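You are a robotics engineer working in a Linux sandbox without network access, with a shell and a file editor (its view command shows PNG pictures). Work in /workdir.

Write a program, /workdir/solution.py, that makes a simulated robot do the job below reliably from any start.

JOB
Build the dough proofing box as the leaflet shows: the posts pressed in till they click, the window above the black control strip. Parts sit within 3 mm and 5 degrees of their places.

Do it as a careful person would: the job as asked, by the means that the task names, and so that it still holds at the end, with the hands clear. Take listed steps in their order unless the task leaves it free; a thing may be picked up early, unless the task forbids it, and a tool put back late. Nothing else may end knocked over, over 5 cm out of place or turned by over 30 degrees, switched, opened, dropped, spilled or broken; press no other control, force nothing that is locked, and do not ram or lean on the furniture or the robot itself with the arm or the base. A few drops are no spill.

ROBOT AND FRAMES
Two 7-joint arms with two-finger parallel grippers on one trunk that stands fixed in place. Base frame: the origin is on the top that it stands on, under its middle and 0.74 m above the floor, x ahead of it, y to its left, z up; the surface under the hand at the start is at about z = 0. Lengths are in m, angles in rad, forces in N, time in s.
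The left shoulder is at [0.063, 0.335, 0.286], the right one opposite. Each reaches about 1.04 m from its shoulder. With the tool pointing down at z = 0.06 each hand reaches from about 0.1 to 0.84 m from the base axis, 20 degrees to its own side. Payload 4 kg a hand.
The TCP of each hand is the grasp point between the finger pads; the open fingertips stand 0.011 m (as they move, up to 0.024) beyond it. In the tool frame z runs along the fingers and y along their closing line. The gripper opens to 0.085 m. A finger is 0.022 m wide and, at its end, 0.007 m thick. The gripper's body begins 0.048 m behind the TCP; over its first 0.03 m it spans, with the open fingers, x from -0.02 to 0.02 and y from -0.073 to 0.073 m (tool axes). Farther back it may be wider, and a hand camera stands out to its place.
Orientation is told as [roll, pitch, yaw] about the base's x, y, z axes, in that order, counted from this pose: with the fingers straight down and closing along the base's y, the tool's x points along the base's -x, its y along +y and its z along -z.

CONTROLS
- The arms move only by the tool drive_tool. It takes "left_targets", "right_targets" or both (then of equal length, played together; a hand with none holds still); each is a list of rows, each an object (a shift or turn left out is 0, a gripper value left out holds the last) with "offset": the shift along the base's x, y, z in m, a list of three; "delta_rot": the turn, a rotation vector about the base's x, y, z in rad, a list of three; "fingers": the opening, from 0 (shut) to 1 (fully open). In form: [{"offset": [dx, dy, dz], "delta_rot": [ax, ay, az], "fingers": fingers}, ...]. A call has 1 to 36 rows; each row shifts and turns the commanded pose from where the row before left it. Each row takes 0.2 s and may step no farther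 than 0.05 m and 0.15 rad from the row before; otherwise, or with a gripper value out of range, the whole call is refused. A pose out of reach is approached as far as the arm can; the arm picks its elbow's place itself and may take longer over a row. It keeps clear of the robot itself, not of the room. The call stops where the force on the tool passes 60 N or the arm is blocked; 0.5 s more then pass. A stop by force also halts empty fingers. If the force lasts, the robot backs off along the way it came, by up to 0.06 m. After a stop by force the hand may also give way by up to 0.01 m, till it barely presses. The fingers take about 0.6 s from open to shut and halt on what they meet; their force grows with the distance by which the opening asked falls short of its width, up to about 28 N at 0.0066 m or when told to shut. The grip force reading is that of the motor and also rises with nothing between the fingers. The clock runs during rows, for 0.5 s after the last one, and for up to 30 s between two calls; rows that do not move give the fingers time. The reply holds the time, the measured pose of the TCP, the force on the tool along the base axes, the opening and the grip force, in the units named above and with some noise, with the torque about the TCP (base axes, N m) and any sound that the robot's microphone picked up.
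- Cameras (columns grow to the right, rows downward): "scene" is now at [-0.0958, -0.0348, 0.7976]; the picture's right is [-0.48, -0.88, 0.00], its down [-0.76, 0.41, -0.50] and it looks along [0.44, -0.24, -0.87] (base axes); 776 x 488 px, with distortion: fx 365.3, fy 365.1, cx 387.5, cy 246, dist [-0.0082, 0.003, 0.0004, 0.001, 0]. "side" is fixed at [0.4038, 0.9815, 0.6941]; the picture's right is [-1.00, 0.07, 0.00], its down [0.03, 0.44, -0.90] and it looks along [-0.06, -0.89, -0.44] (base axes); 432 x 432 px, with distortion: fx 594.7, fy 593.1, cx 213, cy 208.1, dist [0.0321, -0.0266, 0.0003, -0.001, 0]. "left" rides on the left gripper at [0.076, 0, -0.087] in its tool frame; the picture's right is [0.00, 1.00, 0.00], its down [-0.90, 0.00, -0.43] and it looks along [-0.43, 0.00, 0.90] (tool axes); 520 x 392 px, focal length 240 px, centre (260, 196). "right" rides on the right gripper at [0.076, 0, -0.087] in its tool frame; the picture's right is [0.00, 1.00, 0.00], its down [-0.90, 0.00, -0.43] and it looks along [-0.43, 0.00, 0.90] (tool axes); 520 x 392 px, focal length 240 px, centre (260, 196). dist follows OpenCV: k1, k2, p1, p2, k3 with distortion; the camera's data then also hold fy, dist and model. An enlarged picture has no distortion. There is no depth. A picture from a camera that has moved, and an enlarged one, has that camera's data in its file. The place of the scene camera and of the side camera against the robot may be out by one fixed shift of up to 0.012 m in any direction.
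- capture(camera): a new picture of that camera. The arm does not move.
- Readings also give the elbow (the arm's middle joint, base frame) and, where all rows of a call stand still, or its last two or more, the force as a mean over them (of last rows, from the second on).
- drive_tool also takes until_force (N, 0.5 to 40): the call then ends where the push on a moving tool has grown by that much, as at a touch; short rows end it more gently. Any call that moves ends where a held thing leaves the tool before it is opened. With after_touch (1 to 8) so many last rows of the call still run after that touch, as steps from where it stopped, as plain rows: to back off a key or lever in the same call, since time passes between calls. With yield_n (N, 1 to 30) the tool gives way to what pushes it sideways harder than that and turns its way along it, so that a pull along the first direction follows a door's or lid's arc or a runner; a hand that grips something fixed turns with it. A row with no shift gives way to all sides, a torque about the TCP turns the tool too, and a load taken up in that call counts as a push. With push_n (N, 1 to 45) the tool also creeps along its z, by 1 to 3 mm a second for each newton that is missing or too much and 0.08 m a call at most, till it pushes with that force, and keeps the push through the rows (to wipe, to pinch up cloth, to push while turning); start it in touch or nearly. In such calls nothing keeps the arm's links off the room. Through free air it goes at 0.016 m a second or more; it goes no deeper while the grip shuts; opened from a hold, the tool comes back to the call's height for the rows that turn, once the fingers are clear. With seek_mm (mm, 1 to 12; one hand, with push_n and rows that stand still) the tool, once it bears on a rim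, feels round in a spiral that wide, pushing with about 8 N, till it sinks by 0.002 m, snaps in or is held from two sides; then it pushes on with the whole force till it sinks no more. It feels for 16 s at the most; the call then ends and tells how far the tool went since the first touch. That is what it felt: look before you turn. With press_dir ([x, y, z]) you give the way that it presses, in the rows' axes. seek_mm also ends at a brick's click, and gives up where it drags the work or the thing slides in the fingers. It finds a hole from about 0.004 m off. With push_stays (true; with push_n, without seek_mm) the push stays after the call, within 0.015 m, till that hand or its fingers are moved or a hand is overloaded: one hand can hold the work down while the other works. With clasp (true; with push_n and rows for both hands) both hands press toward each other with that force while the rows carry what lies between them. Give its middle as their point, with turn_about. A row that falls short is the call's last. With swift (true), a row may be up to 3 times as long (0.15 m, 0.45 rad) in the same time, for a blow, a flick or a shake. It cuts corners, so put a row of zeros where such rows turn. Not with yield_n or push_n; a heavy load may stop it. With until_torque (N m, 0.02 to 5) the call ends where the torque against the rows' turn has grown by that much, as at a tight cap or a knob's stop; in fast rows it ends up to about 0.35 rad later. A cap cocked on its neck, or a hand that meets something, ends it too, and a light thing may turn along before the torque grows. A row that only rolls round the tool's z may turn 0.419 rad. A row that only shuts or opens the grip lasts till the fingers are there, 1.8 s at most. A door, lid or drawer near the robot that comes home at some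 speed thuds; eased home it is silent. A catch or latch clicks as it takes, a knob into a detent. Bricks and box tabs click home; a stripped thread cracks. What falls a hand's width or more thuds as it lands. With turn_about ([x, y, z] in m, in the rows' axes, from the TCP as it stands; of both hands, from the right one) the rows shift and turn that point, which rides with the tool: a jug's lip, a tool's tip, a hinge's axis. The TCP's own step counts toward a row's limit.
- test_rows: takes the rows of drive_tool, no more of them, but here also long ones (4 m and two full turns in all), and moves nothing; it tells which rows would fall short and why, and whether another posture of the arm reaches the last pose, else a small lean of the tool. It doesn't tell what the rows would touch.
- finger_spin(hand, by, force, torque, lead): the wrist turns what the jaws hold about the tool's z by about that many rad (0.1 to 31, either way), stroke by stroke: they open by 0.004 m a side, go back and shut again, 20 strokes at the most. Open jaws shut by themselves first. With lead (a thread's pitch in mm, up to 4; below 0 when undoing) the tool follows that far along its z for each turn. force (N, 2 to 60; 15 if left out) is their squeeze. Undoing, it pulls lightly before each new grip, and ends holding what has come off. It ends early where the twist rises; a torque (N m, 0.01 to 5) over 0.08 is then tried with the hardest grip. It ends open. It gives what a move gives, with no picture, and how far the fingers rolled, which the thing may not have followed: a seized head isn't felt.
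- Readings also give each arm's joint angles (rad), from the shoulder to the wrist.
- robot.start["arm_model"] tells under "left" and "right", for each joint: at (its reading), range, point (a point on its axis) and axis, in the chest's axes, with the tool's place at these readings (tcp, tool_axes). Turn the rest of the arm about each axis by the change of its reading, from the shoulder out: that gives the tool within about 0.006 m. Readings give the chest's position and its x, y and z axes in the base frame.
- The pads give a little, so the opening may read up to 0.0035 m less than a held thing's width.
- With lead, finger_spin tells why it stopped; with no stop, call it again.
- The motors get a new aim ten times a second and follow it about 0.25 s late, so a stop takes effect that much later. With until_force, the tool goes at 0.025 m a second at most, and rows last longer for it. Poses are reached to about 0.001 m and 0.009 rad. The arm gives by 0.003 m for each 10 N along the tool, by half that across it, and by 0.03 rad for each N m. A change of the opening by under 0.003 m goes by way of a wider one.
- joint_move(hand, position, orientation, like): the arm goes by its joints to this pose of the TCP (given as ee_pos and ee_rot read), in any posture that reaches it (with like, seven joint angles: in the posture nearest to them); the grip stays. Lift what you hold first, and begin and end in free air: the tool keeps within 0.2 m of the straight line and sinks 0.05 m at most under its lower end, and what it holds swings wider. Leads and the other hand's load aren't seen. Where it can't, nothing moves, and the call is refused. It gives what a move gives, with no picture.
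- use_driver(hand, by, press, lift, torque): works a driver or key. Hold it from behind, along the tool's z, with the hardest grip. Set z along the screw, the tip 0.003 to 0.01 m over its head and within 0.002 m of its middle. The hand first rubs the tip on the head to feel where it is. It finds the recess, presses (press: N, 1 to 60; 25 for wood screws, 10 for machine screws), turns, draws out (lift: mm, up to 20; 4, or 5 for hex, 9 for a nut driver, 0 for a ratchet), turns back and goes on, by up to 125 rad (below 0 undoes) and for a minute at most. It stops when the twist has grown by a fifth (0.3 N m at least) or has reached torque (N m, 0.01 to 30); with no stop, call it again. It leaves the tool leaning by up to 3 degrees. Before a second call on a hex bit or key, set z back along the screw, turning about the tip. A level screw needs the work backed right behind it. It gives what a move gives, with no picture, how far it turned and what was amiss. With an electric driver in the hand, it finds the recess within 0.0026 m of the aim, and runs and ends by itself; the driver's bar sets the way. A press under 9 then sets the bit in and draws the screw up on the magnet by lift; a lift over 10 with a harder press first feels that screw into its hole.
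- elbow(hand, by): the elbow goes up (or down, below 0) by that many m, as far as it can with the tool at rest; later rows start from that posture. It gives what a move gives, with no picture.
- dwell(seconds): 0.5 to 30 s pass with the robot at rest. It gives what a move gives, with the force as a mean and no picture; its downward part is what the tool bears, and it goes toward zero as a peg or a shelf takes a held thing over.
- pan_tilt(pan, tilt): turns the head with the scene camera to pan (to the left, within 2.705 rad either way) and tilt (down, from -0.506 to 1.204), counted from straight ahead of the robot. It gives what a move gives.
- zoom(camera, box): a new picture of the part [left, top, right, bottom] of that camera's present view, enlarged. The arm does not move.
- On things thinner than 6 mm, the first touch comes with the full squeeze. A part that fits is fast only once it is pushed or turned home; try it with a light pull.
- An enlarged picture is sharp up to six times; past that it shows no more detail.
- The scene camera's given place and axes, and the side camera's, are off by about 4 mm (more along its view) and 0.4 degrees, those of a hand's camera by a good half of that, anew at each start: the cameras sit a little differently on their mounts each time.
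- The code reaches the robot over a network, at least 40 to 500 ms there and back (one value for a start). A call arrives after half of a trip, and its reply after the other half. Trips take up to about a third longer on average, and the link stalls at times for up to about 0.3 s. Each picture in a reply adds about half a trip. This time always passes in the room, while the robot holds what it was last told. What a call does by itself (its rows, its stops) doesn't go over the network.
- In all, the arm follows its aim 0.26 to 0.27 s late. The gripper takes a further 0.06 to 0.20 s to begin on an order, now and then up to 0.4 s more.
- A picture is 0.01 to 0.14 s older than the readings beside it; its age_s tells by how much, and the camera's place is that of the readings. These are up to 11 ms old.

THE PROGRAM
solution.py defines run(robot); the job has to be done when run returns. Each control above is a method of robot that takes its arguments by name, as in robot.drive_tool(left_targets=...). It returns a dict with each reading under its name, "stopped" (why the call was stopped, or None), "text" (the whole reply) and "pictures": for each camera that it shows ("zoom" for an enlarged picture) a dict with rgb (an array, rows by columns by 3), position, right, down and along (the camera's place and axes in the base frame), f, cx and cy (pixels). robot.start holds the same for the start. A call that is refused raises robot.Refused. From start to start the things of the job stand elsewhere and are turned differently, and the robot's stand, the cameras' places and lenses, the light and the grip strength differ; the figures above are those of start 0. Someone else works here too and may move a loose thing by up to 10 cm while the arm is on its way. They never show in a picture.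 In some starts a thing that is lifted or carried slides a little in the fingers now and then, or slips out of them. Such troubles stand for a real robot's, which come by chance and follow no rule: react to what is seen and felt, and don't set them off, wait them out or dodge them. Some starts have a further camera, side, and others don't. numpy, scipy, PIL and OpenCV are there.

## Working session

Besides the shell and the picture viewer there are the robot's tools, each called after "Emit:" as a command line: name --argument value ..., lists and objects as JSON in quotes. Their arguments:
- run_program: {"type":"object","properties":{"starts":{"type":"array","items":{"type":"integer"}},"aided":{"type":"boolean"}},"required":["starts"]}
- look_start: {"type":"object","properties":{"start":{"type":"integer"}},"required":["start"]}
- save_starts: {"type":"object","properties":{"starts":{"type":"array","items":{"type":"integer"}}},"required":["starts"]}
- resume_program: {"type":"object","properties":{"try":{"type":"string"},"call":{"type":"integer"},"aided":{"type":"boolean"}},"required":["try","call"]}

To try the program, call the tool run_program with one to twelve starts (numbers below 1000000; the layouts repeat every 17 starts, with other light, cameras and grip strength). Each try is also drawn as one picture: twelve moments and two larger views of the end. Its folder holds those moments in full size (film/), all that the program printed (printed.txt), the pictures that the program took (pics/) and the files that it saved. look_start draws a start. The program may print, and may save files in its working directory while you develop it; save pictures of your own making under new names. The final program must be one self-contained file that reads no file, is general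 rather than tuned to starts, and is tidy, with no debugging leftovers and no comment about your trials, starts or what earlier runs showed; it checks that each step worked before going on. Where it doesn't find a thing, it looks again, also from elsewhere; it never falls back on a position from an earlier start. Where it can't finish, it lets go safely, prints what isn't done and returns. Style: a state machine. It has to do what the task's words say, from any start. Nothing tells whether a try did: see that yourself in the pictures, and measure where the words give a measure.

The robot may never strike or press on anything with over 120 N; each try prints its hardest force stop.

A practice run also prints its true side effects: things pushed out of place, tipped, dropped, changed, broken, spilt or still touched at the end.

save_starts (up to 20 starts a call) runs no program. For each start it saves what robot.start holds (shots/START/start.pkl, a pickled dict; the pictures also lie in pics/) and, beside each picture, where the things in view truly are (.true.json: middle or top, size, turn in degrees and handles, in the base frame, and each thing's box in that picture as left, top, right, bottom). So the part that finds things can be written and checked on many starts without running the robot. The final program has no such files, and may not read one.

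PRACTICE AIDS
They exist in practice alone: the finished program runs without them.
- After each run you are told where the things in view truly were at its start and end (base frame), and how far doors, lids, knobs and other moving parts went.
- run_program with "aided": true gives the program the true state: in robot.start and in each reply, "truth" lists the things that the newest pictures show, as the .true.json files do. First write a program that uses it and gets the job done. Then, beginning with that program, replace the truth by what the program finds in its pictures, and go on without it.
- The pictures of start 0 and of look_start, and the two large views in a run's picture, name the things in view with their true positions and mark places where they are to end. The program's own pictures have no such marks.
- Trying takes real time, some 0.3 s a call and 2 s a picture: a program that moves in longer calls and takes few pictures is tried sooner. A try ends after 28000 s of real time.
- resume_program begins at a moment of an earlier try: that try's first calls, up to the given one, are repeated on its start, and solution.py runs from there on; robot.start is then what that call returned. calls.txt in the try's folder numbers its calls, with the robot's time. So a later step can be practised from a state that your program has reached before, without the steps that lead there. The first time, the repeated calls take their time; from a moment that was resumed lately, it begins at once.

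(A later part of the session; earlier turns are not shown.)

```bash
cd /workdir; cat src/5_world.py src/debug.py
```

```text
# ---------------------------------------------------------------- what is where

FOUND = 0.55
STANDS = {"post stand": POST_STAND_SIZE, "panel stand": PANEL_STAND_SIZE}


class Eyes:
    """The cameras, with the corrections found for their mounts."""

    def __init__(self, link, arms):
        self.link, self.arms = link, arms
        self.whole = dict(link.readings["pictures"])
        self.mounts = {camera: np.zeros(6) for camera in ("scene", *arms)}
        self.taken_from = {side: arm.pose for side, arm in arms.items()}
        self.calibrated = set()

    def view(self, camera, shot, close=False):
        """The picture with the robot's own body hidden; if what matters is close to a hand, only its gripper."""
        boxes = MAST[:1]
        for side, arm in self.arms.items():
            own = side == camera
            boxes = boxes + arm.links()[:2 if own else None] + arm.gripper()[:-1 if own else None]
        return View(shot, self.mounts[camera]).hide(self.arms[camera].gripper()[:-1] if close else boxes)

    def look(self, camera, boxes=(), close=False):
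        """A new picture, enlarged on the boxes if any are given."""
        if boxes:
            aim = View(self.whole[camera], self.mounts[camera])
            points = np.concatenate([shell(box, 1) for box in boxes])
            if camera in self.arms:
                points = apply(self.taken_from[camera] @ inverse(self.arms[camera].pose), points)
            size = np.array(aim.hidden.shape[::-1])
            pixels = np.clip(aim.project(points), 0, size)
            half = size / 2 * max((np.ptp(pixels, axis=0) / size).max(), 1 / 6)
            if half[0] < 0.45 * size[0]:
                middle = np.clip((pixels.min(0) + pixels.max(0)) / 2, half, size - half)
                box = np.round([*(middle - half), *(middle + half)]).astype(int).tolist()
                return self.view(camera, self.link.call("zoom", camera=camera, box=box)["pictures"]["zoom"], close)
        shot = self.link.call("capture", camera=camera)["pictures"][camera]
        if camera == "scene":
            self.whole[camera] = shot
        return self.view(camera, shot, close)


class World:
    """Where the table, the base, the stands and the parts are, and how to find them in a view."""

    def __init__(self, arms):
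        self.arms = arms
        self.parts = parts_in_order()
        self.where = {}
        self.leaflets = []

    def pose(self, part):
        return (self.arms[part.holder].pose if part.holder in self.arms else self.where[part.holder]) @ part.offset

    def on(self, holder):
        return [part for part in self.parts if part.holder == holder]

    def boxes(self, thing, pad=0.0):
        """The boxes of a thing that has been found and of the parts on it."""
        size = {"base": BASE_SIZE, **STANDS}.get(thing)
        return ([block(self.where[thing], size, pad)] if size else []) + self.part_boxes(self.on(thing), pad)

    def part_boxes(self, parts, pad=0.0):
        return [block(self.pose(part), part.kind.size, pad) for part in parts
                if part.holder in self.where or part.holder in self.arms]

    def solids(self, skip=None):
        """The things on the table but for one part, closely boxed."""
        sizes = {"base": (*BASE_SIZE[:2], BASE_TOP), **STANDS}
        return [block(self.where[thing], size) for thing, size in sizes.items()] + [
            box for part in self.parts if part is not skip and part.holder in self.where
            for box in solid(part.kind, self.pose(part))]

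    def room(self):
        """The walls, the leaflets and the robot's mast."""
        table = self.where["table"]
        walls = [Box(table @ frame(0.5, 1), np.array([0.5, 3, 3])), Box(table @ frame(0, -0.5), np.array([3, 0.5, 3]))]
        return walls + MAST + [Box(leaflet_board(pose) @ frame(0, LEAFLET_LENGTH / 2, -0.08),
                                   np.array([LEAFLET_WIDTH / 2, LEAFLET_LENGTH / 2, 0.08])) for pose in self.leaflets]

    def loose(self):
        """What lies on the table. Beyond the stands, and till they are found, anything may."""
        things = [thing for thing in self.where if thing != "table"]
        known = all(stand in things for stand in STANDS)
        edge_y = max(self.where[stand][1, 3] for stand in STANDS) + 0.15 if known else -2
        unknown = Box(frame(0, edge_y + 2), np.array([2, 2, 0.18 if known else 0.28]))
        return [box for thing in things for box in self.boxes(thing)] + [unknown]

    def table_places(self, step, yaws):
        places = grid(np.arange(0.02 - TABLE_DEPTH, -0.02, step), np.arange(0.03, 1.6, step), 0, yaws)
        places[:, :3] = apply(self.where["table"], places[:, :3])
        return places

    def find_room(self, view):
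        """Finds the table's corner between the two walls, and the leaflets that stand on it."""
        corners = grid(np.arange(0.55, 0.9, 0.02), np.arange(-1.5, -0.35, 0.02), 0, spread(0.12, 7))
        self.where["table"], score = search(view, table_cues, corners, 0.02, 0.04)
        places = self.table_places(0.012, spread(0.4, 9) - np.pi / 2)
        places = places[places[:, 0] > self.where["table"][0, 3] - 0.4]
        self.leaflets = []
        for _ in range(2):
            pose, leaflet_score = search(view, leaflet_cues, places, 0.012, 0.1)
            if leaflet_score > 0.45:
                self.leaflets.append(pose)
                places = places[np.linalg.norm(places[:, :2] - pose[:2, 3], axis=1) > LEAFLET_WIDTH]
        return score > 0.4

    def looks(self, thing):
        """A thing's cues, the steps in place and in turn to search it by, and its edge model."""
        parts = self.on(thing)
        if thing == "base":
            posts = [part for part in parts if part.kind is POST]
            return (corner_cues if len(posts) == 4 else base_cues, 0.008, 0.1,
                    joined(base_edges, *[moved(lambda eye: post_edges(eye, BASE_TOP - SOCKET_FLOOR), post.offset) for post in posts]))
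        if thing == "post stand":
            return post_stand_cues([part.offset[0, 3] for part in parts]), 0.008, 0.1, top_edges(POST_STAND_SIZE, LIGHT)
        if thing == "panel stand":
            white = [(part.offset[1, 3], part.kind.size[0]) for part in parts if part.name != "window"]
            return panel_stand_cues(white), 0.008, 0.1, top_edges((*PANEL_STAND_SIZE[:2], SLOT_FLOOR), LIGHT)
        kind = parts[0].kind
        return *{PAN: (pan_cues, 0.007, 0.2), RACK: (rack_cues, 0.007, 0.1), LID: (lid_cues, 0.01, 0.12)}[kind], kind.edges

    def find(self, thing, view, reach=None):
        """Searches the view for a thing: within reach of where it was, or all over the table."""
        cues, step, turn, _ = self.looks(thing)
        last = self.where.get(thing)
        if reach:
            offsets = np.arange(-reach, reach + step, step)
            yaws = np.arange(-1, 1, turn / np.pi * 2) * np.pi / 2 if reach > 0.05 else spread(3 * turn, 7)
            places = station(last)[:4] + grid(offsets, offsets, 0, yaws)
        else:
            heading = -np.pi / 2 if last is None else station(last)[3]
            places = self.table_places(step, heading + np.arange(-np.pi / 2, np.pi / 2, turn))
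        others = [box for other in self.where if other not in (thing, "table") for box in self.boxes(other)]
        held = self.part_boxes([part for part in self.parts if part.holder in self.arms], 0.003)
        pose, score = search(view.without(held + ([] if reach or last is None and thing in STANDS else others)), cues, places, step, turn)
        if score > FOUND:
            self.where[thing] = pose
            if thing == "base":
                self.face_strip(view)
        return score > FOUND

    def face_strip(self, view):
        """Turns the base's frame round if the view shows the black strip on the other side."""
        places = station(self.where["base"])[:4] + grid(0, 0, 0, (0, np.pi))
        scores = match(view, strip_cues(0), {LIGHT: view.layer(LIGHT, 0)}, places, 0)
        if scores[1] > max(scores[0], 0.3) and not self.on("base"):
            self.where["base"] = frame(*places[1])
        return scores.max() > 0.3

    def screens(self, thing):
        """The boxes that may screen a thing's own edges."""
        ribs = [block(self.where[thing] @ frame(y=slot), RIB_SIZE) for slot in PANEL_SLOTS if thing == "panel stand"]
        return ribs + [box for part in self.parts if part.name != thing
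                for box in self.part_boxes([part], -0.002 if part.kind is POST and part.holder == thing == "base" else 0.002)]

    def measure(self, thing, view, doubt=0.01):
        """Fits a thing's edges in the view, starting from where it is thought to be, give or take the doubt."""
        last = self.where[thing]
        result = fit([view], self.looks(thing)[3], lambda v, _: last @ frame(*v),
                     (doubt, doubt, 0.001, 6 * doubt), (0.005, 0.003, 0.002), self.screens(thing))
        return result._replace(pose=result.pose @ frame(z=-result.values[2]))

    def track(self, thing, view):
        """Brings a thing's pose up to date from a close view, wherever in it the thing is now."""
        last = self.where[thing]
        best = self.measure(thing, view)
        for reach in (0.025, 0.15):
            if self.find(thing, view, reach):
                best = max(best, self.measure(thing, view), key=lambda result: result.support * result.count)
                self.where[thing] = last
            if best.support > 0.8:
                break
        good = best.support > 0.7 and best.count >= (80 if thing == "base" else 15)
        if good:
            self.where[thing] = best.pose
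        return good



# ================= development hooks (not part of the final program)
import pickle, time, copy, traceback, builtins
np.set_printoptions(precision=4, suppress=True, linewidth=200)
D = type("D", (), dict(n=0, fits=[], state="", b=None, truth=[], t0=time.time(), cpu=0))
NAMES = {"base": "proofer base", "pan": "water pan", "rack": "slatted rack", "lid": "proofer lid", "post stand": "post stand", "panel stand": "panel stand",
         "post": "corner post", "back panel": "long back panel", "side panel": "short side panel", "window": "clear window panel"}
_log = []
def print(*a):
    with open("log.txt", "a") as f: builtins.print(*a, file=f)
    if str(a[0]).startswith(("Trouble", "Not done", "The proof")): builtins.print(*a)
_run = run
def run(robot):
    try:
        if "RESUME" in globals(): resume(robot)
        elif "main" in globals(): main(robot)
        else: _run(robot)
    except Exception:
        print(traceback.format_exc()); builtins.print(traceback.format_exc()[-300:])
import io, base64, zlib
class Pk(pickle.Pickler):
    def persistent_id(self, o):
        if o is D.b.link.robot: return "robot"
        if isinstance(o, (Kind, type)):
            for k, v in globals().items():
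                if v is o and k not in ("Rotation",): return k
        if isinstance(o, np.ndarray) and o.ndim == 3 and o.size > 50000: return "zeros %d %d" % o.shape[:2]
def dump(b, state):
    f = io.BytesIO(); Pk(f).dump((b.__dict__, state, D.n, b.link.robot.start.get("arm_model") or D.model, D.truth)); open("s%03d_%s.pk" % (D.n, state), "wb").write(zlib.compress(f.getvalue()))
def undump(data, robot):
    u = pickle.Unpickler(io.BytesIO(zlib.decompress(data)))
    u.persistent_load = lambda k: robot if k == "robot" else np.zeros((*map(int, k.split()[1:]), 3), np.uint8) if k.startswith("zeros") else globals()[k]
    d, state, D.n, D.model, D.truth = u.load()
    rb = type("R", (), dict(start={**d["link"].readings, "arm_model": D.model, "pictures": {}}))
    b = D.b = Builder(rb); b.__dict__.update(d); return b, state
def resume(robot):
    b, state = undump(base64.b64decode(RESUME), robot)
    if "main" in globals(): main(robot, b)
    else: b.run(getattr(b, state))
def fmt(p):
    s = station(p); return "(%.4f %.4f %.4f y%.1f p%.1f)" % (*s[:3], np.degrees(s[3]), np.degrees(s[4]))
def versus(name, pose, h):
    L = [t for t in D.truth if t["name"] == NAMES[name.rstrip(" 1234")]]
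    if not L: return ""
    c = apply(pose, (0, 0, h / 2)); t = min(L, key=lambda t: np.linalg.norm(c - t["centre"]))
    e = (np.array(t["centre"]) - c) @ pose[:3, :3] * 1e3
    return " TRUE-EST(%.1f %.1f %.1f y%.1f tilt%d)" % (*e, wrap(t["yaw"] - np.degrees(station(pose)[3]), 90), t["tilt"])
def hook(cls, name):
    def deco(f):
        old = getattr(cls, name)
        def new(self, *a, **k): return f(old, self, *a, **k)
        new.__name__ = name; setattr(cls, name, new)
    return deco
@hook(Link, "call")
def _(old, self, control, **a):
    r = old(self, control, **a); D.n += 1
    if "truth" in r and r.get("pictures"): D.truth = r["truth"]
    if control == "drive_tool":
        h = "left" if "left_targets" in a else "right"
        extra = [(k, v) for k, v in r.items() if k not in self.robot.start and "allow" not in k and "so far" not in k and not k.startswith("stopped")]
        if r["stopped"] or extra or "until_force" in a or "push_n" in a or "fingers" in a[h + "_targets"][0] and len(a[h + "_targets"]) == 1:
            print("      #%d" % D.n, h[0], fmt(D.b.arms[h].pose), "F", r[h + "_wrist_force"], "T", r[h + "_torque"], "op", r[h + "_opening"], str(r["stopped"] or "")[:70], extra or "")
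    return r
@hook(Eyes, "view")
def _(old, self, camera, shot, close=False):
    v = old(self, camera, shot, close); b = D.b
    part = b.todo[0].name if b.todo else "end"
    d = dict(shot={**shot, "rgb": cv2.imencode(".png", np.asarray(shot["rgb"]))[1]}, camera=camera, close=close, mount=self.mounts[camera].copy(), truth=D.truth,
             readings={k: x for k, x in self.link.readings.items() if k not in ("pictures", "text", "truth")}, model=self.link.robot.start.get("arm_model") or D.model,
             where=copy.deepcopy(b.world.where), leaflets=list(b.world.leaflets), parts=[(p.holder, p.offset.copy()) for p in b.world.parts], part=part, state=D.state,
             plan=b.plan and (b.plan.arm.side, b.plan.grip, b.plan.seat))
    pickle.dump(d, open("v%03d_%s_%s_%s.pkl" % (D.n, part.replace(" ", ""), D.state, camera), "wb"))
    return v
_fit, _search = fit, search
def fit(*a, **k):
    D.fit = _fit(*a, **k); D.fits.append(D.fit); return D.fit
def search(*a, **k):
    D.search = _search(*a, **k); return D.search
def height(w, thing):
    return {"base": BASE_SIZE, **STANDS}[thing][2] if thing in ("base", *STANDS) else w.on(thing)[0].kind.size[2]
@hook(World, "find")
def _(old, self, thing, view, reach=None):
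    r = old(self, thing, view, reach)
    print("    #%d find" % D.n, thing, reach, "%.2f" % D.search[1], (fmt(self.where[thing]) + versus(thing, self.where[thing], height(self, thing))) if r else "NO"); return r
@hook(World, "measure")
def _(old, self, thing, view, **k):
    r = old(self, thing, view, **k)
    print("    #%d measure" % D.n, thing, "%.2f/%d" % (D.fit.support, D.fit.count), np.round(D.fit.values * 1e3, 1), versus(thing, D.fit.pose, height(self, thing))); return r
@hook(World, "find_room")
def _(old, self, view):
    r = old(self, view); print("    room", r, fmt(self.where["table"]), [fmt(p) for p in self.leaflets]); return r
@hook(Builder, "measure_hold")
def _(old, self, *a):
    D.fits = []; r = old(self, *a); p = self.part
    if not D.fits: self.eyes.look(self.arm.side, self.world.part_boxes([p], 0.015))
    nominal = self.arm.pose @ inverse(self.plan.grip); h = self.world.pose(p)
    print("    #%d hold" % D.n, "%.2f" % max([f.support for f in D.fits] + [0]), "nominal", versus(p.name, nominal, p.kind.size[2]), "fit", versus(p.name, h, p.kind.size[2]), "p%.1f" % np.degrees(station(inverse(nominal) @ h)[4]))
    if D.state == "align" and EXTRA: self.eyes.look("scene", self.world.part_boxes([p], 0.03))
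    return r
EXTRA = False
_names = list(Builder.__dict__)
for _name in [n for n in _names[_names.index("survey"):] if not n.startswith("_")]:
    @hook(Builder, _name)
    def _(old, self, name=_name):
        D.state, D.b = name, self
        print("#%d t=%.0f real=%.0f %s %s" % (D.n, self.link.readings["clock"], time.time() - D.t0, name.upper(), self.todo[0].name if self.todo else ""))
        if name in ("choose", "lost", "recover", "experiment"): dump(self, name)
        r = old(self)
        if name == "choose" and self.todo and self.plan: print("    plan", self.plan.arm.side, "grip", fmt(self.plan.grip), "seat", fmt(self.plan.seat), "cost %.2f" % getattr(self, "plan_cost", 0))
        if name == "calibrate": print("    mount %.2f/%d" % (D.fit.support, D.fit.count), np.round(self.eyes.mounts[self.arm.side] * 1e3, 2), versus("base", self.world.where["base"], 0.039))
        if name in ("seat", "press") and self.part.holder in self.arms: print("    over seat %.1f" % (1e3 * self.height_over_seat()), self.link.sounds.split())
        if name == "retry": print("    nudge", self.nudge * 1e3)
        if name == "check":
            for p in self.world.on("base")[-1:]: print("    placed", p.name, versus(p.name, self.world.pose(p), p.kind.size[2]), "fit %.2f/%d" % (D.fit.support, D.fit.count), np.round(D.fit.values * 1e3, 1))
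        return r
```

```bash
cd /workdir; head -c 29000 src/6_builder.py
```

```text
# ---------------------------------------------------------------- the state machine

LIGHT_TOUCH, FIRM_TOUCH = 3.0, 7.0
HOVER = 0.006
MOST_TRIES = 8
NUDGES = np.array([(0, 0), (0, 0), (1, 0), (-1, 0), (0, 1), (0, -1)]) * 0.002
Plan = namedtuple("Plan", "arm grip seat")


class Builder:
    """Each state is a method that does one step, checks it and gives the next state."""

    def __init__(self, robot):
        self.link = Link(robot)
        self.arms = {side: Arm(self.link, side) for side in ("left", "right")}
        self.eyes = Eyes(self.link, self.arms)
        self.world = World(self.arms)
        self.todo = list(self.world.parts)
        self.plan, self.failed = None, []
        self.misses, self.nudge = 0, np.zeros(2)
        self.parked, self.at_rest = set(), {}

    def run(self, state):
        while state:
            try:
                state = state()
            except Trouble as trouble:
                print(f"Trouble: {trouble}")
                if state == self.give_up:
                    break
                state = self.give_up if state in (self.survey, self.recover) or not self.todo else self.recover
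        print("Not done: " + ", ".join(part.name for part in self.todo) if self.todo else "The proofing box is built.")

    @property
    def part(self):
        return self.todo[0]

    @property
    def arm(self):
        return self.plan.arm

    # ------------------------------------------------------------ moving

    def travel(self, arm, goal, fingers=None):
        """Takes a hand, and what it holds, to a pose by a clear way. Tells whether it kept its load."""
        self.parked.discard(arm.side)
        held = self.world.on(arm.side)
        load = beads([block(part.offset, part.kind.size) for part in held], 0.04)
        lowest = 0.065 - load[:, 2].min() if held else 0.2
        fixed, loose = self.fixed(arm), self.world.loose()
        if not held:
            arm.relax(fixed + loose)
        stations = arm.route(station(goal), fixed, loose, load, lowest)
        stopped = arm.drive(stations, pace=0.8 if held else 1.0, fingers=fingers)
        if held and not self.holding():
            return False
        if stopped or gap(arm.pose, goal)[0] > 0.015:
            raise Trouble(f"the {arm.side} arm didn't arrive ({stopped})")
        if not held:
            arm.relax(fixed + loose)
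        return True

    def park(self, arm):
        """Takes an arm out to its own side, high over the table."""
        if arm.side in self.parked:
            return
        swing, radius = grid(np.linspace(-0.2, 1.3, 7), (0.27, 0.34)).T
        azimuth = arm.outward * swing
        stations = np.column_stack([arm.shoulder + radius[:, None] * np.column_stack([np.cos(azimuth), np.sin(azimuth)]),
                                    np.full(len(swing), 0.36), azimuth, np.zeros((len(swing), 2))])
        boxes = [padded(box, 0.03) for box in self.world.room()[:2]]
        self.travel(arm, frame(*stations[np.argmin(arm.rate(stations, boxes, 0) - swing)]))
        self.parked.add(arm.side)
        self.at_rest[arm.side] = arm.body()

    def other(self, arm):
        return self.arms["left" if arm.side == "right" else "right"]

    def fixed(self, arm):
        """What no part of this arm may come near."""
        return self.world.room() + arm.links()[:1] + self.other(arm).body()

    def vantage(self, arm, point, height, heading=None):
        """The cost and the pose of the hand that best shows a point from this height."""
        yaw, pitch = grid(np.arange(-np.pi, np.pi, np.pi / 8), (0, -0.25, -0.5)).T
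        turns = frame(yaw=yaw, pitch=pitch)[:, :3, :3]
        sight = turns @ [-0.2, 0, -1]
        eyes = point + sight * (height / sight[:, 2:])
        stations = np.column_stack([eyes - turns @ CAMERA, yaw, pitch, 0 * yaw])
        turn = np.abs(wrap(yaw - (station(arm.pose)[3] if heading is None else heading)))
        cost = arm.rate(stations, self.fixed(arm), 0) + turn * (0.3 if heading is None else 2) - pitch
        return cost.min(), frame(*stations[np.argmin(cost)])

    # ------------------------------------------------------------ looking

    def lookouts(self, near):
        """Views of the table: by the head, then by the free hands, nearest to this point first."""
        yield self.eyes.look("scene")
        points = apply(self.world.where["table"], grid((-0.55, -0.27), np.arange(0.25, 1.3, 0.33), 0))
        for point in sorted(points, key=lambda point: np.linalg.norm(point - near)):
            arm = min(self.arms.values(), key=lambda arm: np.linalg.norm(arm.shoulder - point[:2]))
            self.park(self.other(arm))
            cost, pose = self.vantage(arm, point, 0.46)
            if np.isfinite(cost):
                self.travel(arm, pose)
                yield self.eyes.look(arm.side)

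    def find(self, things, near):
        missing = list(things)
        for view in self.lookouts(near):
            missing = [thing for thing in missing if not self.world.find(thing, view)]
            if not missing:
                return
        raise Trouble(f"can't find: {', '.join(missing)}")

    def holding(self):
        return abs(self.arm.reading("opening") - self.part.kind.width) < min(0.006, 0.6 * self.part.kind.width)

    def look_for(self, thing):
        """Measures a thing from close by, after a search if it isn't where it was."""
        arm, world = self.arm, self.world
        for _ in range(3):
            self.park(self.other(arm))
            self.travel(arm, self.vantage(arm, world.where[thing][:3, 3], 0.42)[1])
            if world.track(thing, self.eyes.look(arm.side, world.boxes(thing, 0.05))):
                return
            self.find([thing], world.where[thing][:3, 3])
        raise Trouble(f"can't make out the {thing}")

    def measure_hold(self):
        """Finds how the part sits between the fingers, where it may have slid down."""
        part, hand = self.part, self.arm.pose
        if part.kind in PANELS:
            return
        pose = self.world.pose(part)
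        view = self.eyes.look(self.arm.side, [block(raised(pose, -drop), part.kind.size, 0.012) for drop in (0, 0.02)], True)
        prior = (0.001, 0.0003, 0.002, 0.05 if part.kind is LID else 1e-5, 0.005)
        fits = [fit([view], part.kind.edges, lambda v, _: frame(z=-drop) @ hand @ frame(*v) @ part.offset,
                    prior, (0.003, 0.0015, 0.0008)) for drop in np.arange(-0.004, 0.03, 0.004)]
        result = max(fits, key=lambda result: result.support - 6 * gap(result.pose, pose)[0])
        if result.support > 0.7:
            part.offset = inverse(hand) @ result.pose

    def hand_at_seat(self):
        """The pose of the hand that puts the held part on its seat."""
        return self.world.where["base"] @ self.plan.seat @ frame(*self.nudge) @ inverse(self.part.offset)

    def height_over_seat(self):
        return self.world.pose(self.part)[2, 3] - self.plan.seat[2, 3]

    def let_go(self, holder, offset):
        """Opens the fingers, leaving the part at this offset on this holder, and draws the hand away."""
        part, arm = self.part, self.arm
        arm.set_fingers(part.kind.gape)
        part.holder, part.offset = holder, offset
        clear = arm.pose @ frame(z=0.04)
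        arm.drive([station(clear), station(raised(clear, part.kind.look_height - 0.04))], pace=0.7)

    def put_back(self):
        """Sets the held part down in its slot, or on a free place of the table."""
        part, arm, world = self.part, self.arm, self.world
        holder, offset = part.home
        if holder == part.name:
            place = self.free_place(arm, world.pose(part), np.linalg.norm(part.kind.size[:2]) / 2 + 0.04, inverse(part.offset))
        else:
            place = min((world.where[holder] @ offset @ frame(yaw=turn) for turn in part.kind.turns),
                        key=lambda pose: arm.rate(station(pose @ inverse(part.offset))[None], self.fixed(arm), 0.1)[0])
        if self.travel(arm, raised(place @ inverse(part.offset), 0.06)):
            self.measure_hold()
            target = place @ inverse(part.offset)
            arm.settle(raised(target, 0.035))
            arm.move(raised(target, -0.004), pace=0.04, until_force=LIGHT_TOUCH)
        if not self.holding() or world.pose(part)[2, 3] > place[2, 3] + 0.012:
            return False
        world.where.setdefault(holder, place)
        self.let_go(holder, offset)
        return True

    def free_place(self, arm, near, radius, grip):
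        """The pose on the table nearest to this one that has this much room around it and is easy to grip."""
        world = self.world
        places = world.table_places(0.03, 0)
        margin = np.min([distance(box, places[:, :3]) for box in world.loose() + self.fixed(arm)], 0)
        margin = np.minimum(margin, apply(inverse(world.where["table"]), places[:, :3])[:, 0] + TABLE_DEPTH)
        cost = np.linalg.norm(places[:, :2] - near[:2, 3], axis=1) + 20 * np.maximum(radius - margin, 0)
        best = np.argsort(cost)[:30]
        poses = posed(places[best, None] + grid(0, 0, 0, np.arange(8) * np.pi / 4)).reshape(-1, 4, 4)
        return poses[np.argmin(np.repeat(10 * cost[best], 8) + arm.rate(station(poses @ grip), self.fixed(arm), 0.1))]

    # ------------------------------------------------------------ states

    def survey(self):
        """Finds the walls, clears the head's view and finds every thing of the job."""
        if not self.world.find_room(self.eyes.view("scene", self.eyes.whole["scene"])):
            raise Trouble("can't make out the table")
        for arm in self.arms.values():
            self.park(arm)
        self.world.find_room(self.eyes.look("scene"))
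        self.find(["base", "post stand", "panel stand", "lid", "rack", "pan"], apply(self.world.where["table"], (-0.5, 0.2, 0)))
        return self.choose

    def choose(self):
        """Picks the arm, the grip and the seat that suit the next part best."""
        if not self.todo:
            return self.finish
        part, kind = self.part, self.part.kind
        part.tries += 1
        if part.tries > MOST_TRIES:
            return self.give_up
        taken = [other.offset for other in self.world.on("base") if other.kind is kind]
        seats = np.array([seat @ frame(yaw=turn) for seat in part.seats for turn in kind.turns
                          if all(gap(seat, other)[0] > 0.02 for other in taken)])
        best, solids = (np.inf, None), self.world.solids(part)
        for leans, offsets in (((0,), (0,)), ((0, -0.15, -0.3, -0.45, 0.15, 0.3, 0.45), kind.offsets)):
            offset, yaw, lean = grid(offsets, np.arange(kind.headings) * 2 * np.pi / kind.headings, leans).T
            grips = frame(offset, 0, kind.grip_height + 0.008 * np.abs(lean), yaw, lean)
            picks, places = self.world.pose(part) @ grips, self.world.where["base"] @ seats[:, None] @ grips
            free = np.minimum(*(room_left(solids, hand_balls(kind.gape), poses) for poses in (picks, places)))
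            picks, places = station(picks), station(places).reshape(-1, 6)
            awkward = 4 * np.abs(lean) + 3 * np.maximum(lean, 0) + 40 * np.abs(offset) + 0.5 * np.abs(np.sin(yaw)) * (kind is POST)
            awkward = awkward + np.where(free < -0.001, np.inf, 3 * np.maximum(1 - free / 0.003, 0))
            for arm in self.arms.values():
                boxes = self.world.room() + arm.links()[:1] + self.at_rest[self.other(arm).side]
                rise = max(kind.entry + 0.03, kind.look_height) + 0.01
                cost = (awkward + arm.rate(picks, boxes, rise) + arm.rate(places, boxes, min(rise, 0.16) - 0.02).reshape(len(seats), -1)
                        + 0.7 * (arm.side in self.parked) + 1.5 * (arm.side not in self.eyes.calibrated))
                for plan in self.failed:
                    cost += 3 * (plan.arm is arm) * (1 + np.outer(*(np.isclose(poses, pose).all((1, 2))
                                                                    for poses, pose in ((seats, plan.seat), (grips, plan.grip)))))
                seat, grip = np.unravel_index(np.argmin(cost), cost.shape)
                if cost.min() < best[0]:
                    best = (cost.min(), Plan(arm, grips[grip], seats[seat]))
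            if best[0] < 3.5:
                break
        if best[1] is None:
            raise Trouble(f"no arm can take the {part.name} to its seat")
        self.plan, self.misses, self.nudge = best[1], 0, np.zeros(2)
        self.plan_cost = best[0]
        self.park(self.other(self.arm))
        return self.approach if self.arm.side in self.eyes.calibrated else self.calibrate

    def calibrate(self):
        """Looks at the base from four places, to find both it and how this hand's camera sits on its mount."""
        arm, world, views = self.arm, self.world, []
        azimuth = np.arctan2(*(world.where["base"][:2, 3] - arm.shoulder)[::-1])
        first = np.copysign(1.2, wrap(station(arm.pose)[3] - azimuth))
        for turn, aside in ((first, 0), (0, 0.08), (0, -0.08), (-first, 0)):
            aim = apply(frame(*world.where["base"][:2, 3], BASE_TOP, azimuth), (0, aside, 0))
            self.travel(arm, self.vantage(arm, aim, 0.3, azimuth + turn)[1], FULL_OPENING)
            self.link.call("dwell", seconds=0.5)
            views.append(self.eyes.look(arm.side, world.boxes("base", 0.02)))
            if not (world.track("base", views[-1]) and (world.on("base") or world.face_strip(views[-1]))):
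                raise Trouble("the base isn't where it was")

        def mounted(values, view):
            view.remount(values[3:])
            return world.where["base"] @ frame(values[0], values[1], 0, values[2])

        result = fit(views, world.looks("base")[3], mounted, [0.01, 0.01, 0.1] + [0.003] * 3 + [0.005] * 3,
                     (0.012, 0.008, 0.004, 0.002, 0.001), world.screens("base"))
        if result.support > 0.8:
            world.where["base"], self.eyes.mounts[arm.side] = result.pose, result.values[3:]
            self.eyes.calibrated.add(arm.side)
            self.part.tries -= 1
        return self.choose

    def approach(self):
        """Goes over the part and looks at it twice on the way down."""
        part, arm, world = self.part, self.arm, self.world
        planned = world.pose(part)
        self.travel(arm, raised(planned @ self.plan.grip, part.kind.look_height), part.kind.gape)
        for close in (False, True):
            if close:
                arm.move(raised(world.pose(part) @ self.plan.grip, part.kind.size[2] - part.kind.grip_height + 0.04))
            if not world.track(part.holder, self.eyes.look(arm.side, world.boxes(part.holder, 0.03))):
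                return self.search
            shift, turn = gap(world.pose(part), planned)
            if shift > 0.035 or turn > 0.25:
                return self.choose
        return self.grip

    def grip(self):
        """Brings the open fingers around the part, shuts them and lifts it clear."""
        part, arm, world = self.part, self.arm, self.world
        target = world.pose(part) @ self.plan.grip
        ready = target @ frame(z=part.kind.size[2] - part.kind.grip_height + 0.032)
        arm.move(ready)
        arm.move(target, until_force=FIRM_TOUCH)
        if gap(arm.pose, target)[0] < 0.004:
            arm.settle(target)
            arm.set_fingers(0)
            if self.holding():
                slide = station(inverse(arm.pose) @ target)
                world.where.pop(part.name, None)
                part.holder, part.offset = arm.side, frame(slide[0], 0, slide[2], 0, slide[4]) @ inverse(self.plan.grip)
                arm.move(raised(arm.pose, 0.035), pace=0.25)
                return self.carry if self.holding() else self.lost
            arm.set_fingers(part.kind.gape)
        arm.move(ready, pace=0.5)
        self.failed.append(self.plan)
        return self.choose

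    def carry(self):
        """Takes the part over its seat."""
        self.measure_hold()
        height = max(self.part.kind.entry + 0.034, 0.1) - self.plan.seat[2, 3]
        return self.align if self.travel(self.arm, raised(self.hand_at_seat(), height)) else self.lost

    def align(self):
        """Looks at the base and at how the part sits in the fingers, and holds the part just over its seat."""
        part, arm, world = self.part, self.arm, self.world
        if part.kind is not LID:
            result = world.measure("base", self.eyes.look(arm.side, world.boxes("base", 0.02)), doubt=0.001)
            if result.support < 0.5:
                raise Trouble("the base isn't where it was")
            if result.support > 0.85:
                world.where["base"] = result.pose
        self.measure_hold()
        hover = raised(self.hand_at_seat(), part.kind.entry + HOVER - self.plan.seat[2, 3])
        arm.move(raised(hover, self.height_over_seat() + self.plan.seat[2, 3] - part.kind.entry - HOVER), pace=0.5)
        if not arm.move(hover, pace=0.1, until_force=LIGHT_TOUCH):
            arm.settle(hover)
        return self.seat if self.holding() else self.lost

    def seat(self):
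        """Lowers the part by touch till it rests on its seat."""
        part, arm = self.part, self.arm
        target = self.hand_at_seat()
        self.link.sounds, self.free_torque = "", np.array(arm.reading("torque"))
        inside = max(part.kind.entry - 0.008 - self.plan.seat[2, 3], 0)
        stopped = arm.move(raised(target, inside), pace=0.025, until_force=part.kind.push)
        for height in [*np.arange(inside - 0.03, 0.01, -0.03), -0.005]:
            stopped = stopped or arm.move(raised(target, height), pace=0.12 if height > 0 else 0.04,
                                          until_force=2 * part.kind.push)
        if self.holding() and self.height_over_seat() > part.kind.slack:
            self.measure_hold()
        if not self.holding():
            return self.lost
        if "snap" in self.link.sounds or self.height_over_seat() < part.kind.slack:
            return self.press if part.kind in (POST, *PANELS) else self.release
        return self.retry

    def press(self):
        """Presses the part home till it clicks."""
        for force in (15, 25, 38):
            if "snap" not in self.link.sounds:
                self.arm.move(raised(self.arm.pose, -0.006 - 0.0003 * force), pace=0.05, until_force=force)
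        if not self.holding():
            return self.lost
        return self.release if "snap" in self.link.sounds or self.part.kind is not POST else self.retry

    def retry(self):
        """Lifts a part that didn't go in and shifts the aim: for a panel, away from the end that bears."""
        part, arm = self.part, self.arm
        self.misses += 1
        if self.misses == len(NUDGES):
            raise Trouble(f"the {part.name} won't go in")
        twist = 0
        if part.kind in PANELS:
            arm.move(raised(arm.pose, -0.0015))
            twist = (np.array(arm.reading("torque")) - self.free_torque) @ self.world.pose(part)[:3, 1]
        self.nudge = self.nudge + [0.0017 * np.sign(twist), 0] if abs(twist) > 0.1 else NUDGES[self.misses]
        arm.move(raised(arm.pose, part.kind.entry + 0.034 - self.world.pose(part)[2, 3]), pace=0.3)
        return self.align if self.holding() else self.lost

    def release(self):
        """Lets go of the seated part and draws the hand away."""
        self.let_go("base", self.plan.seat)
        return self.check

    def check(self):
        """Looks whether the part sits on its seat."""
        part, world = self.part, self.world
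        view = self.eyes.look(self.arm.side, world.boxes("base", 0.02))
        if part.kind is not LID:
            world.track("base", view)
        seated = world.pose(part)
        model = (lambda eye: post_edges(eye, BASE_TOP - SOCKET_FLOOR)) if part.kind is POST else part.kind.edges
        self.last_check = fit([view], model, lambda v, _: seated @ frame(*v), (0.003, 0.003, 0.003, 0.03, 0.02, 0.02),
                              (0.005, 0.003, 0.0015), world.screens(part.name))
        self.todo.pop(0)
        self.failed = []
        return self.choose

    def recover(self):
        """Frees the hand after a step that failed, and looks at the base afresh."""
        if self.plan is None:
            return self.give_up
        self.failed.append(self.plan)
        arm = self.arm
        if self.part.holder == arm.side and not self.put_back():
            return self.lost
        self.look_for("base")
        return self.choose

    def lost(self):
        part, arm = self.part, self.arm
        near = self.world.pose(part)[:3, 3] * [1, 1, 0]
        arm.set_fingers(FULL_OPENING)
        part.holder, part.offset = part.name, np.eye(4)
        self.eyes.look(arm.side)
        arm.move(raised(arm.pose, max(0.36 - arm.pose[2, 3], 0)))
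        azimuth = np.arctan2(*(near[:2] - arm.shoulder)[::-1])
        for turn, ahead, aside in ((0, 0, 0), (1.2, 0.1, 0.0), (0.6, 0, 0.1), (-0.6, 0, -0.1), (-1.2, -0.1, 0)):
            cost, pose = self.vantage(arm, apply(frame(*near, azimuth), (ahead, aside, 0)), 0.38, azimuth + turn)
            if np.isfinite(cost):
                self.travel(arm, pose)
                self.link.call("dwell", seconds=0.5)
                self.eyes.look(arm.side)
                self.eyes.look(arm.side, [block(frame(*near), (0.25, 0.25, 0.02))])
        self.park(arm)
        self.eyes.look("scene")
        if part.kind not in (PAN, RACK, LID):
            return self.give_up
        self.find([part.name], near)
        return self.choose

    def search(self):
        """Looks for a part's holder that isn't where it was."""
        self.find([self.part.holder], self.world.pose(self.part)[:3, 3])
        return self.choose

    def finish(self):
        """Takes both hands away."""
        for arm in self.arms.values():
            self.park(arm)

    def give_up(self):
        """Sets down what a hand still holds and takes both hands away."""
        if self.todo and self.part.holder in self.arms:
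            self.arm.move(raised(self.arm.pose, -self.world.pose(self.part)[2, 3] - 0.01), pace=0.1, until_force=LIGHT_TOUCH)
            self.let_go(self.part.name, np.eye(4))
        if "table" in self.world.where:
            self.finish()


def run(robot):
    builder = Builder(robot)
    builder.run(builder.survey)
```

```bash
cd /workdir; cat tmp/ed.py tmp/lib.py tmp/lg.sh tmp/pl.sh tmp/x1.py; ls tmp runs | head -150
```

```text
def ed(f,*pairs):
    p='/workdir/src/'+f; s=open(p).read()
    for a,b in zip(pairs[::2],pairs[1::2]):
        assert s.count(a)==1,(f,s.count(a),a)
        s=s.replace(a,b)
    open(p,'w').write(s)
def fn(f,name,new,cls=None):
    """replace a whole def (or add after, if new starts with +)"""
    import re
    p='/workdir/src/'+f; L=open(p).read().split('\n'); k=0
    if cls: k=[i for i,l in enumerate(L) if l.startswith('class '+cls)][0]
    i=[i for i,l in enumerate(L) if i>=k and re.match(r'\s*def '+name+r'\(',l)][0]
    ind=len(L[i])-len(L[i].lstrip()); j=i+1
    while j<len(L) and (not L[j].strip() or len(L[j])-len(L[j].lstrip())>ind): j+=1
    while not L[j-1].strip(): j-=1
    if new.startswith('+'): L[j:j]=['']*(1 if ind else 2)+new[1:].strip('\n').split('\n')
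    elif not new: del L[i:j+(1 if ind else 2)]
    else: L[i:j]=new.strip('\n').split('\n')
    open(p,'w').write('\n'.join(L))
import sys,pickle,time,glob,copy,os
exec(''.join(open(f).read() for f in sorted(glob.glob('/workdir/src/[1-9]_*.py'))))
np.set_printoptions(precision=3,suppress=True,linewidth=200)
NAMES = {"base": "proofer base", "pan": "water pan", "rack": "slatted rack", "lid": "proofer lid", "post stand": "post stand", "panel stand": "panel stand",
         "post": "corner post", "back panel": "long back panel", "side panel": "short side panel", "window": "clear window panel"}
def fmt(p):
    s = station(p); return "(%.4f %.4f %.4f y%.1f p%.1f)" % (*s[:3], np.degrees(s[3]), np.degrees(s[4]))
def versus(T,name, pose, h):
    L = [t for t in T if t["name"] == NAMES[name.rstrip(" 1234")]]
    if not L: return ""
    c = apply(pose, (0, 0, h / 2)); t = min(L, key=lambda t: np.linalg.norm(c - t["centre"]))
    e = (np.array(t["centre"]) - c) @ pose[:3, :3] * 1e3
    return " T-E(%.1f %.1f %.1f y%.1f tilt%d)" % (*e, wrap(t["yaw"] - np.degrees(station(pose)[3]), 90), t["tilt"])
class S: pass
def load(f):
    if not os.path.exists(f): f=sorted(glob.glob('/workdir/runs/'+f.replace(':','*/v')+'*.pkl'))[0]
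    d=pickle.load(open(f,'rb')); s=S(); s.d=d; s.f=f
    d['shot']['rgb']=cv2.imdecode(d['shot']['rgb'],1)
    rb=S(); rb.start={**d['readings'],'arm_model':d['model'],'pictures':{}}
    s.b=b=Builder(rb); w=s.w=b.world; w.where=d['where']; w.leaflets=d['leaflets']
    for p,(h,o) in zip(w.parts,d['parts']): p.holder,p.offset=h,o
    b.eyes.mounts[d['camera']]=d['mount']; s.v=b.eyes.view(d['camera'],d['shot'],d.get('close',False)); s.T=d['truth']
    s.part=([p for p in w.parts if p.name==d['part']] or [None])[0]
    if s.part: b.todo=w.parts[w.parts.index(s.part):]
    if d['plan']: b.plan=Plan(b.arms[d['plan'][0]],*d['plan'][1:3])
    return s
def canvas(s,k=2,mask=True):
    img=np.clip(s.v.rgb[:,:,::-1],0,255).astype('u1'); s.k=k
    img=cv2.resize(img,None,fx=k,fy=k,interpolation=cv2.INTER_CUBIC)
    if mask:
        c,_=cv2.findContours(cv2.resize(s.v.hidden,None,fx=k,fy=k,interpolation=cv2.INTER_NEAREST),cv2.RETR_LIST,cv2.CHAIN_APPROX_SIMPLE); cv2.drawContours(img,c,-1,(255,0,255),1)
    cv2.putText(img,'/'.join(s.f.split('/')[-2:])[:-4],(3,14),0,0.5,(0,0,255),1); s.img=img; return img
def dots(s,pix,col,r=1):
    for p in pix:
        if np.isfinite(p).all() and np.abs(p).max()<9999: cv2.circle(s.img,tuple(np.round((p*s.k-0.5)*16).astype(int)),int(r*16),col,-1,cv2.LINE_AA,4)
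def edges(s,model,pose,reach=0.003,screens=()):
    E=Edges(*map(np.concatenate,zip(*model(apply(inverse(pose),s.v.eye)))))
    dots(s,s.v.project(apply(pose,E.point)),(0,255,0),0.8)
    if reach: dots(s,trace(s.v,model,pose,reach,screens)[1],(0,0,255),0.8)
def wire(s,b,col=(255,128,0)):
    P=s.v.project(apply(b.pose,grid(both(1),both(1),both(1))*b.half))*s.k
    for i in range(8):
        for k in(1,2,4):
            if not i&k: cv2.line(s.img,tuple(np.clip(P[i],-9999,9999).astype(int)),tuple(np.clip(P[i|k],-9999,9999).astype(int)),col,1)
def tile(ims,cols,out='/workdir/tmp/a.png'):
    H=max(i.shape[0] for i in ims); W=max(i.shape[1] for i in ims); M=np.zeros(((len(ims)+cols-1)//cols*H,cols*W,3),np.uint8)
    for k,i in enumerate(ims): r,c=divmod(k,cols); M[r*H:r*H+i.shape[0],c*W:c*W+i.shape[1]]=i
    cv2.imwrite(out,M)
def tpose(s,name):
    L=[t for t in s.T if t['name']==NAMES[name]]
    return L and frame(*L[0]['centre'][:2],0,np.radians(L[0]['yaw']))
#!/bin/bash
# usage: lg.sh run from to [extra grep -v]
sed -e 's/TRUE-EST/TE/g; s/stopped in row [0-9]* (\(left\|right\) hand): //; s/the force on the tool changed by as\( m[uch]*\)\?/TOUCH/; s/\[(.left_mean force.*//; s/ 0.0000//g; s/ real=[0-9]*//; s/ p-\?0.0)/)/g; s/ tilt0//g; s/  */ /g' /workdir/runs/$1/log.txt | awk -v a=$2 -v b=$3 '{ if (match($0,/#[0-9]+/)) n=substr($0,RSTART+1,RLENGTH-1)+0; if (n>=a && n<=b) print }' | grep -v "CHOOSE\|RELEASE\|CHECK\|GRIP\|SEAT${4:+\|$4}" | cut -c1-170
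cd /workdir; export OMP_NUM_THREADS=1 OPENBLAS_NUM_THREADS=1; (python3 tmp/fake.py "range(9)" > tmp/o1.txt 2>&1 &  python3 tmp/fake.py "range(9,17)" > tmp/o2.txt 2>&1; wait); cat tmp/o1.txt tmp/o2.txt | grep -v "is built" | cut -c1-260
def main(robot):
    b = D.b = Builder(robot); w = b.world
    b.todo = w.parts[6:7]; st = b.survey
    while st.__name__ != "carry": st = st()
    arm, part = b.arm, b.part
    place = frame(*SPOT, 0, 0)
    place = min((place @ frame(yaw=y) for y in (np.pi / 2, -np.pi / 2)), key=lambda p: arm.rate(station(p @ inverse(part.offset))[None], b.fixed(arm), 0.1)[0])
    b.travel(arm, raised(place @ inverse(part.offset), 0.02))
    arm.move(raised(arm.pose, -0.03), pace=0.1, until_force=3)
    foot = w.pose(part); turn = frame(*foot[:3, 3]) @ rigid((0, 0, 0), (0, -0.7, 0)) @ inverse(frame(*foot[:3, 3]))
    arm.move(raised(turn @ arm.pose, 0.002), pace=0.5)
    arm.set_fingers(0.085); arm.move(arm.pose @ frame(z=0.08), pace=0.5)
    part.holder = "none"
    b.travel(arm, b.vantage(arm, place[:3, 3], 0.3)[1]); b.eyes.look(arm.side)
    builtins.print([t for t in D.truth if "long" in t["name"]]); dump(b, "experiment")
SPOT = (0.45, -0.1)
runs:
002_start0
004_start1
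005_start5
006_start5
008_start3
008_start5
008_start8
009_start15
009_start3
009_start5
009_start9
010_start15
010_start3
010_start5
010_start9
011_start0
011_start1
011_start10
011_start12
011_start2
011_start3
011_start4
011_start5
011_start6
011_start7
011_start8
011_start9
012_start34
012_start35
012_start36
012_start38
012_start40
012_start41
012_start43
012_start44
012_start45
012_start46
012_start47
012_start48

tmp:
a.png
b.png
ba.py
common.py
d13.py
dim.py
dls.py
e1.py
e2.py
e3.py
ed.py
fake.py
holds.py
kin.py
lay.py
lg.sh
lib.py
m0.png
m1.png
m2.png
mm.py
mont.py
o1.txt
o2.txt
pk.py
pl.sh
rect.py
s0.png
s1.png
s10.png
s11.png
s12.png
s13.png
s14.png
s15.png
s16.png
s17.png
s18.png
s19.png
s2.png
s20.png
s21.png
s22.png
s23.png
s24.png
s25.png
s26.png
s27.png
s28.png
s29.png
s3.png
s30.png
s31.png
s32.png
s33.png
s4.png
s5.png
s6.png
s7.png
s8.png
s9.png
t.py
top.py
tsurvey.py
v.py
vis.py
x1.py
```

```bash
cd /workdir; tail -n 60 runs/012_start34/log.txt | cut -c1-220; echo ======; cat runs/012_start47/log.txt | cut -c1-220 | tail -30
```

```text
    #441 measure base 1.00/246 [ 3.3  0.4 -0.1 -0.2]  TRUE-EST(0.6 0.6 0.6 y0.4 tilt0)
    placed side panel 1  TRUE-EST(1.4 -0.1 -0.3 y0.4 tilt0) fit 1.00/76 [-0.   0.2  0.1  0.7 -0.3 -0.9]
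#441 t=863 real=1625 CHOOSE side panel 2
    plan left grip (0.0000 0.0000 0.1060 y0.0 p0.0) seat (0.0950 0.0000 0.0340 y-90.0 p-0.0) cost 2.92
#443 t=871 real=1634 CALIBRATE side panel 2
    #447 find base 0.025 0.53 NO
    #448 find base None 0.65 (0.2541 -0.2506 0.0000 y156.5 p0.0) TRUE-EST(-9.6 -2.7 0.5 y1.5 tilt0)
    mount 1.00/76 [0. 0. 0. 0. 0. 0.]  TRUE-EST(-9.6 -2.7 0.5 y1.5 tilt0)
#448 t=882 real=1647 CHOOSE side panel 2
    plan left grip (0.0000 0.0000 0.1060 y0.0 p0.0) seat (0.0950 0.0000 0.0340 y-90.0 p-0.0) cost 2.22
#448 t=882 real=1648 CALIBRATE side panel 2
    #451 find base 0.025 0.56 (0.2651 -0.2516 0.0000 y156.5 p0.0) TRUE-EST(0.9 0.8 0.5 y1.5 tilt0)
    #454 find base 0.025 0.50 NO
    #455 find base None 1.00 (0.2501 -0.2468 0.0000 y158.1 p0.0) TRUE-EST(-14.8 -0.3 0.5 y-0.1 tilt0)
    mount 1.00/76 [0. 0. 0. 0. 0. 0.]  TRUE-EST(-14.8 -0.3 0.5 y-0.1 tilt0)
#455 t=891 real=1664 CHOOSE side panel 2
    plan left grip (0.0000 0.0000 0.1060 y0.0 p0.0) seat (0.0950 0.0000 0.0340 y-90.0 p-0.0) cost 2.24
#455 t=891 real=1664 CALIBRATE side panel 2
    #458 find base 0.025 0.53 NO
    #459 find base None 0.65 (0.2501 -0.2486 0.0000 y156.9 p0.0) TRUE-EST(-14.1 -2.3 0.5 y1.1 tilt0)
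    mount 1.00/76 [0. 0. 0. 0. 0. 0.]  TRUE-EST(-14.1 -2.3 0.5 y1.1 tilt0)
#459 t=897 real=1674 CHOOSE side panel 2
    plan left grip (0.0000 0.0000 0.1060 y0.0 p0.0) seat (0.0950 0.0000 0.0340 y-90.0 p-0.0) cost 2.22
#459 t=897 real=1674 CALIBRATE side panel 2
    #462 find base 0.025 0.56 (0.2631 -0.2496 0.0000 y156.9 p0.0) TRUE-EST(-1.7 1.8 0.5 y1.1 tilt0)
    #465 find base 0.025 0.50 NO
    #466 find base None 1.00 (0.2521 -0.2486 0.0000 y158.6 p0.0) TRUE-EST(-12.3 -1.2 0.5 y-0.6 tilt0)
    mount 1.00/76 [0. 0. 0. 0. 0. 0.]  TRUE-EST(-12.3 -1.2 0.5 y-0.6 tilt0)
#466 t=906 real=1689 CHOOSE side panel 2
    plan left grip (0.0000 0.0000 0.1060 y0.0 p0.0) seat (0.0950 0.0000 0.0340 y-90.0 p-0.0) cost 2.25
#466 t=906 real=1689 CALIBRATE side panel 2
    #469 find base 0.025 0.56 (0.2631 -0.2496 0.0000 y157.2 p0.0) TRUE-EST(-1.7 1.8 0.5 y0.8 tilt0)
    #472 find base 0.025 0.50 NO
    #473 find base None 1.00 (0.2523 -0.2486 0.0000 y158.8 p0.0) TRUE-EST(-12.1 -1.1 0.5 y-0.8 tilt0)
    mount 1.00/76 [0. 0. 0. 0. 0. 0.]  TRUE-EST(-12.1 -1.1 0.5 y-0.8 tilt0)
#473 t=917 real=1706 CHOOSE side panel 2
    plan left grip (0.0000 0.0000 0.1060 y0.0 p0.0) seat (0.0950 0.0000 0.0340 y-90.0 p-0.0) cost 2.26
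#473 t=917 real=1706 CALIBRATE side panel 2
    #476 find base 0.025 0.56 (0.2653 -0.2496 0.0000 y157.4 p0.0) TRUE-EST(0.3 2.7 0.5 y0.6 tilt0)
    #479 find base 0.025 0.50 NO
    #480 find base None 1.00 (0.2523 -0.2488 0.0000 y157.7 p0.0) TRUE-EST(-12.0 -1.5 0.5 y0.3 tilt0)
    mount 1.00/76 [0. 0. 0. 0. 0. 0.]  TRUE-EST(-12.0 -1.5 0.5 y0.3 tilt0)
#480 t=928 real=1722 CHOOSE side panel 2
    plan left grip (0.0000 0.0000 0.1060 y0.0 p0.0) seat (0.0950 0.0000 0.0340 y-90.0 p-0.0) cost 2.23
#480 t=928 real=1722 CALIBRATE side panel 2
    #483 find base 0.025 0.53 NO
    #484 find base None 0.65 (0.2541 -0.2506 0.0000 y157.9 p0.0) TRUE-EST(-9.7 -2.5 0.5 y0.1 tilt0)
    mount 1.00/76 [0. 0. 0. 0. 0. 0.]  TRUE-EST(-9.7 -2.5 0.5 y0.1 tilt0)
#484 t=934 real=1730 CHOOSE side panel 2
    plan left grip (0.0000 0.0000 0.1060 y0.0 p0.0) seat (0.0950 0.0000 0.0340 y-90.0 p-0.0) cost 2.23
#484 t=934 real=1730 CALIBRATE side panel 2
    #487 find base 0.025 0.56 (0.2651 -0.2516 0.0000 y156.5 p0.0) TRUE-EST(0.9 0.8 0.5 y1.5 tilt0)
    #490 find base 0.025 0.50 NO
    #491 find base None 1.00 (0.2521 -0.2486 0.0000 y158.1 p0.0) TRUE-EST(-12.3 -1.3 0.5 y-0.1 tilt0)
    mount 1.00/76 [0. 0. 0. 0. 0. 0.]  TRUE-EST(-12.3 -1.3 0.5 y-0.1 tilt0)
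#491 t=943 real=1741 CHOOSE side panel 2
    plan left grip (0.0000 0.0000 0.1060 y0.0 p0.0) seat (0.0950 0.0000 0.0340 y-90.0 p-0.0) cost 2.23
#491 t=943 real=1741 GIVE_UP side panel 2
#491 t=943 real=1741 FINISH side panel 2
Not done: side panel 2, window, lid
======
#0 t=0 real=0 SURVEY pan
    room True (0.7550 -0.6350 0.0000 y0.6 p0.0) ['(0.5571 -0.0489 0.0000 y-90.0 p0.0)']
    room True (0.7550 -0.6350 0.0000 y0.6 p0.0) ['(0.5569 -0.0488 0.0000 y-90.0 p0.0)', '(0.5478 0.8839 0.0000 y-92.9 p0.0)']
    #5 find base None 0.77 (0.4111 -0.0465 0.0000 y175.7 p0.0) TRUE-EST(0.6 7.6 0.5 y0.3 tilt0)
    #5 find post stand None 0.88 (0.4221 0.2518 0.0000 y-92.6 p0.0)
    #5 find panel stand None 0.82 (0.2543 0.2240 0.0000 y-95.5 p0.0)
    #5 find lid None 0.87 (0.2893 -0.3121 0.0000 y-164.5 p0.0) TRUE-EST(4.3 7.0 0.0 y0.5 tilt0)
    #5 find rack None 0.82 (0.5747 -0.4038 0.0000 y-92.6 p0.0) TRUE-EST(5.6 -7.4 0.0 y0.6 tilt0)
    #5 find pan None 0.35 NO
    #7 find pan None 0.97 (0.1752 -0.5425 0.0000 y-65.4 p0.0) TRUE-EST(1.5 4.6 0.0 y0.4 tilt0)
#7 t=30 real=58 CHOOSE pan
Trouble: no arm can take the pan to its seat
#7 t=30 real=58 RECOVER pan
#7 t=30 real=58 GIVE_UP pan
#7 t=30 real=58 FINISH pan
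Not done: pan, rack, post 1, post 2, post 3, post 4, back panel, side panel 1, side panel 2, window, lid
```

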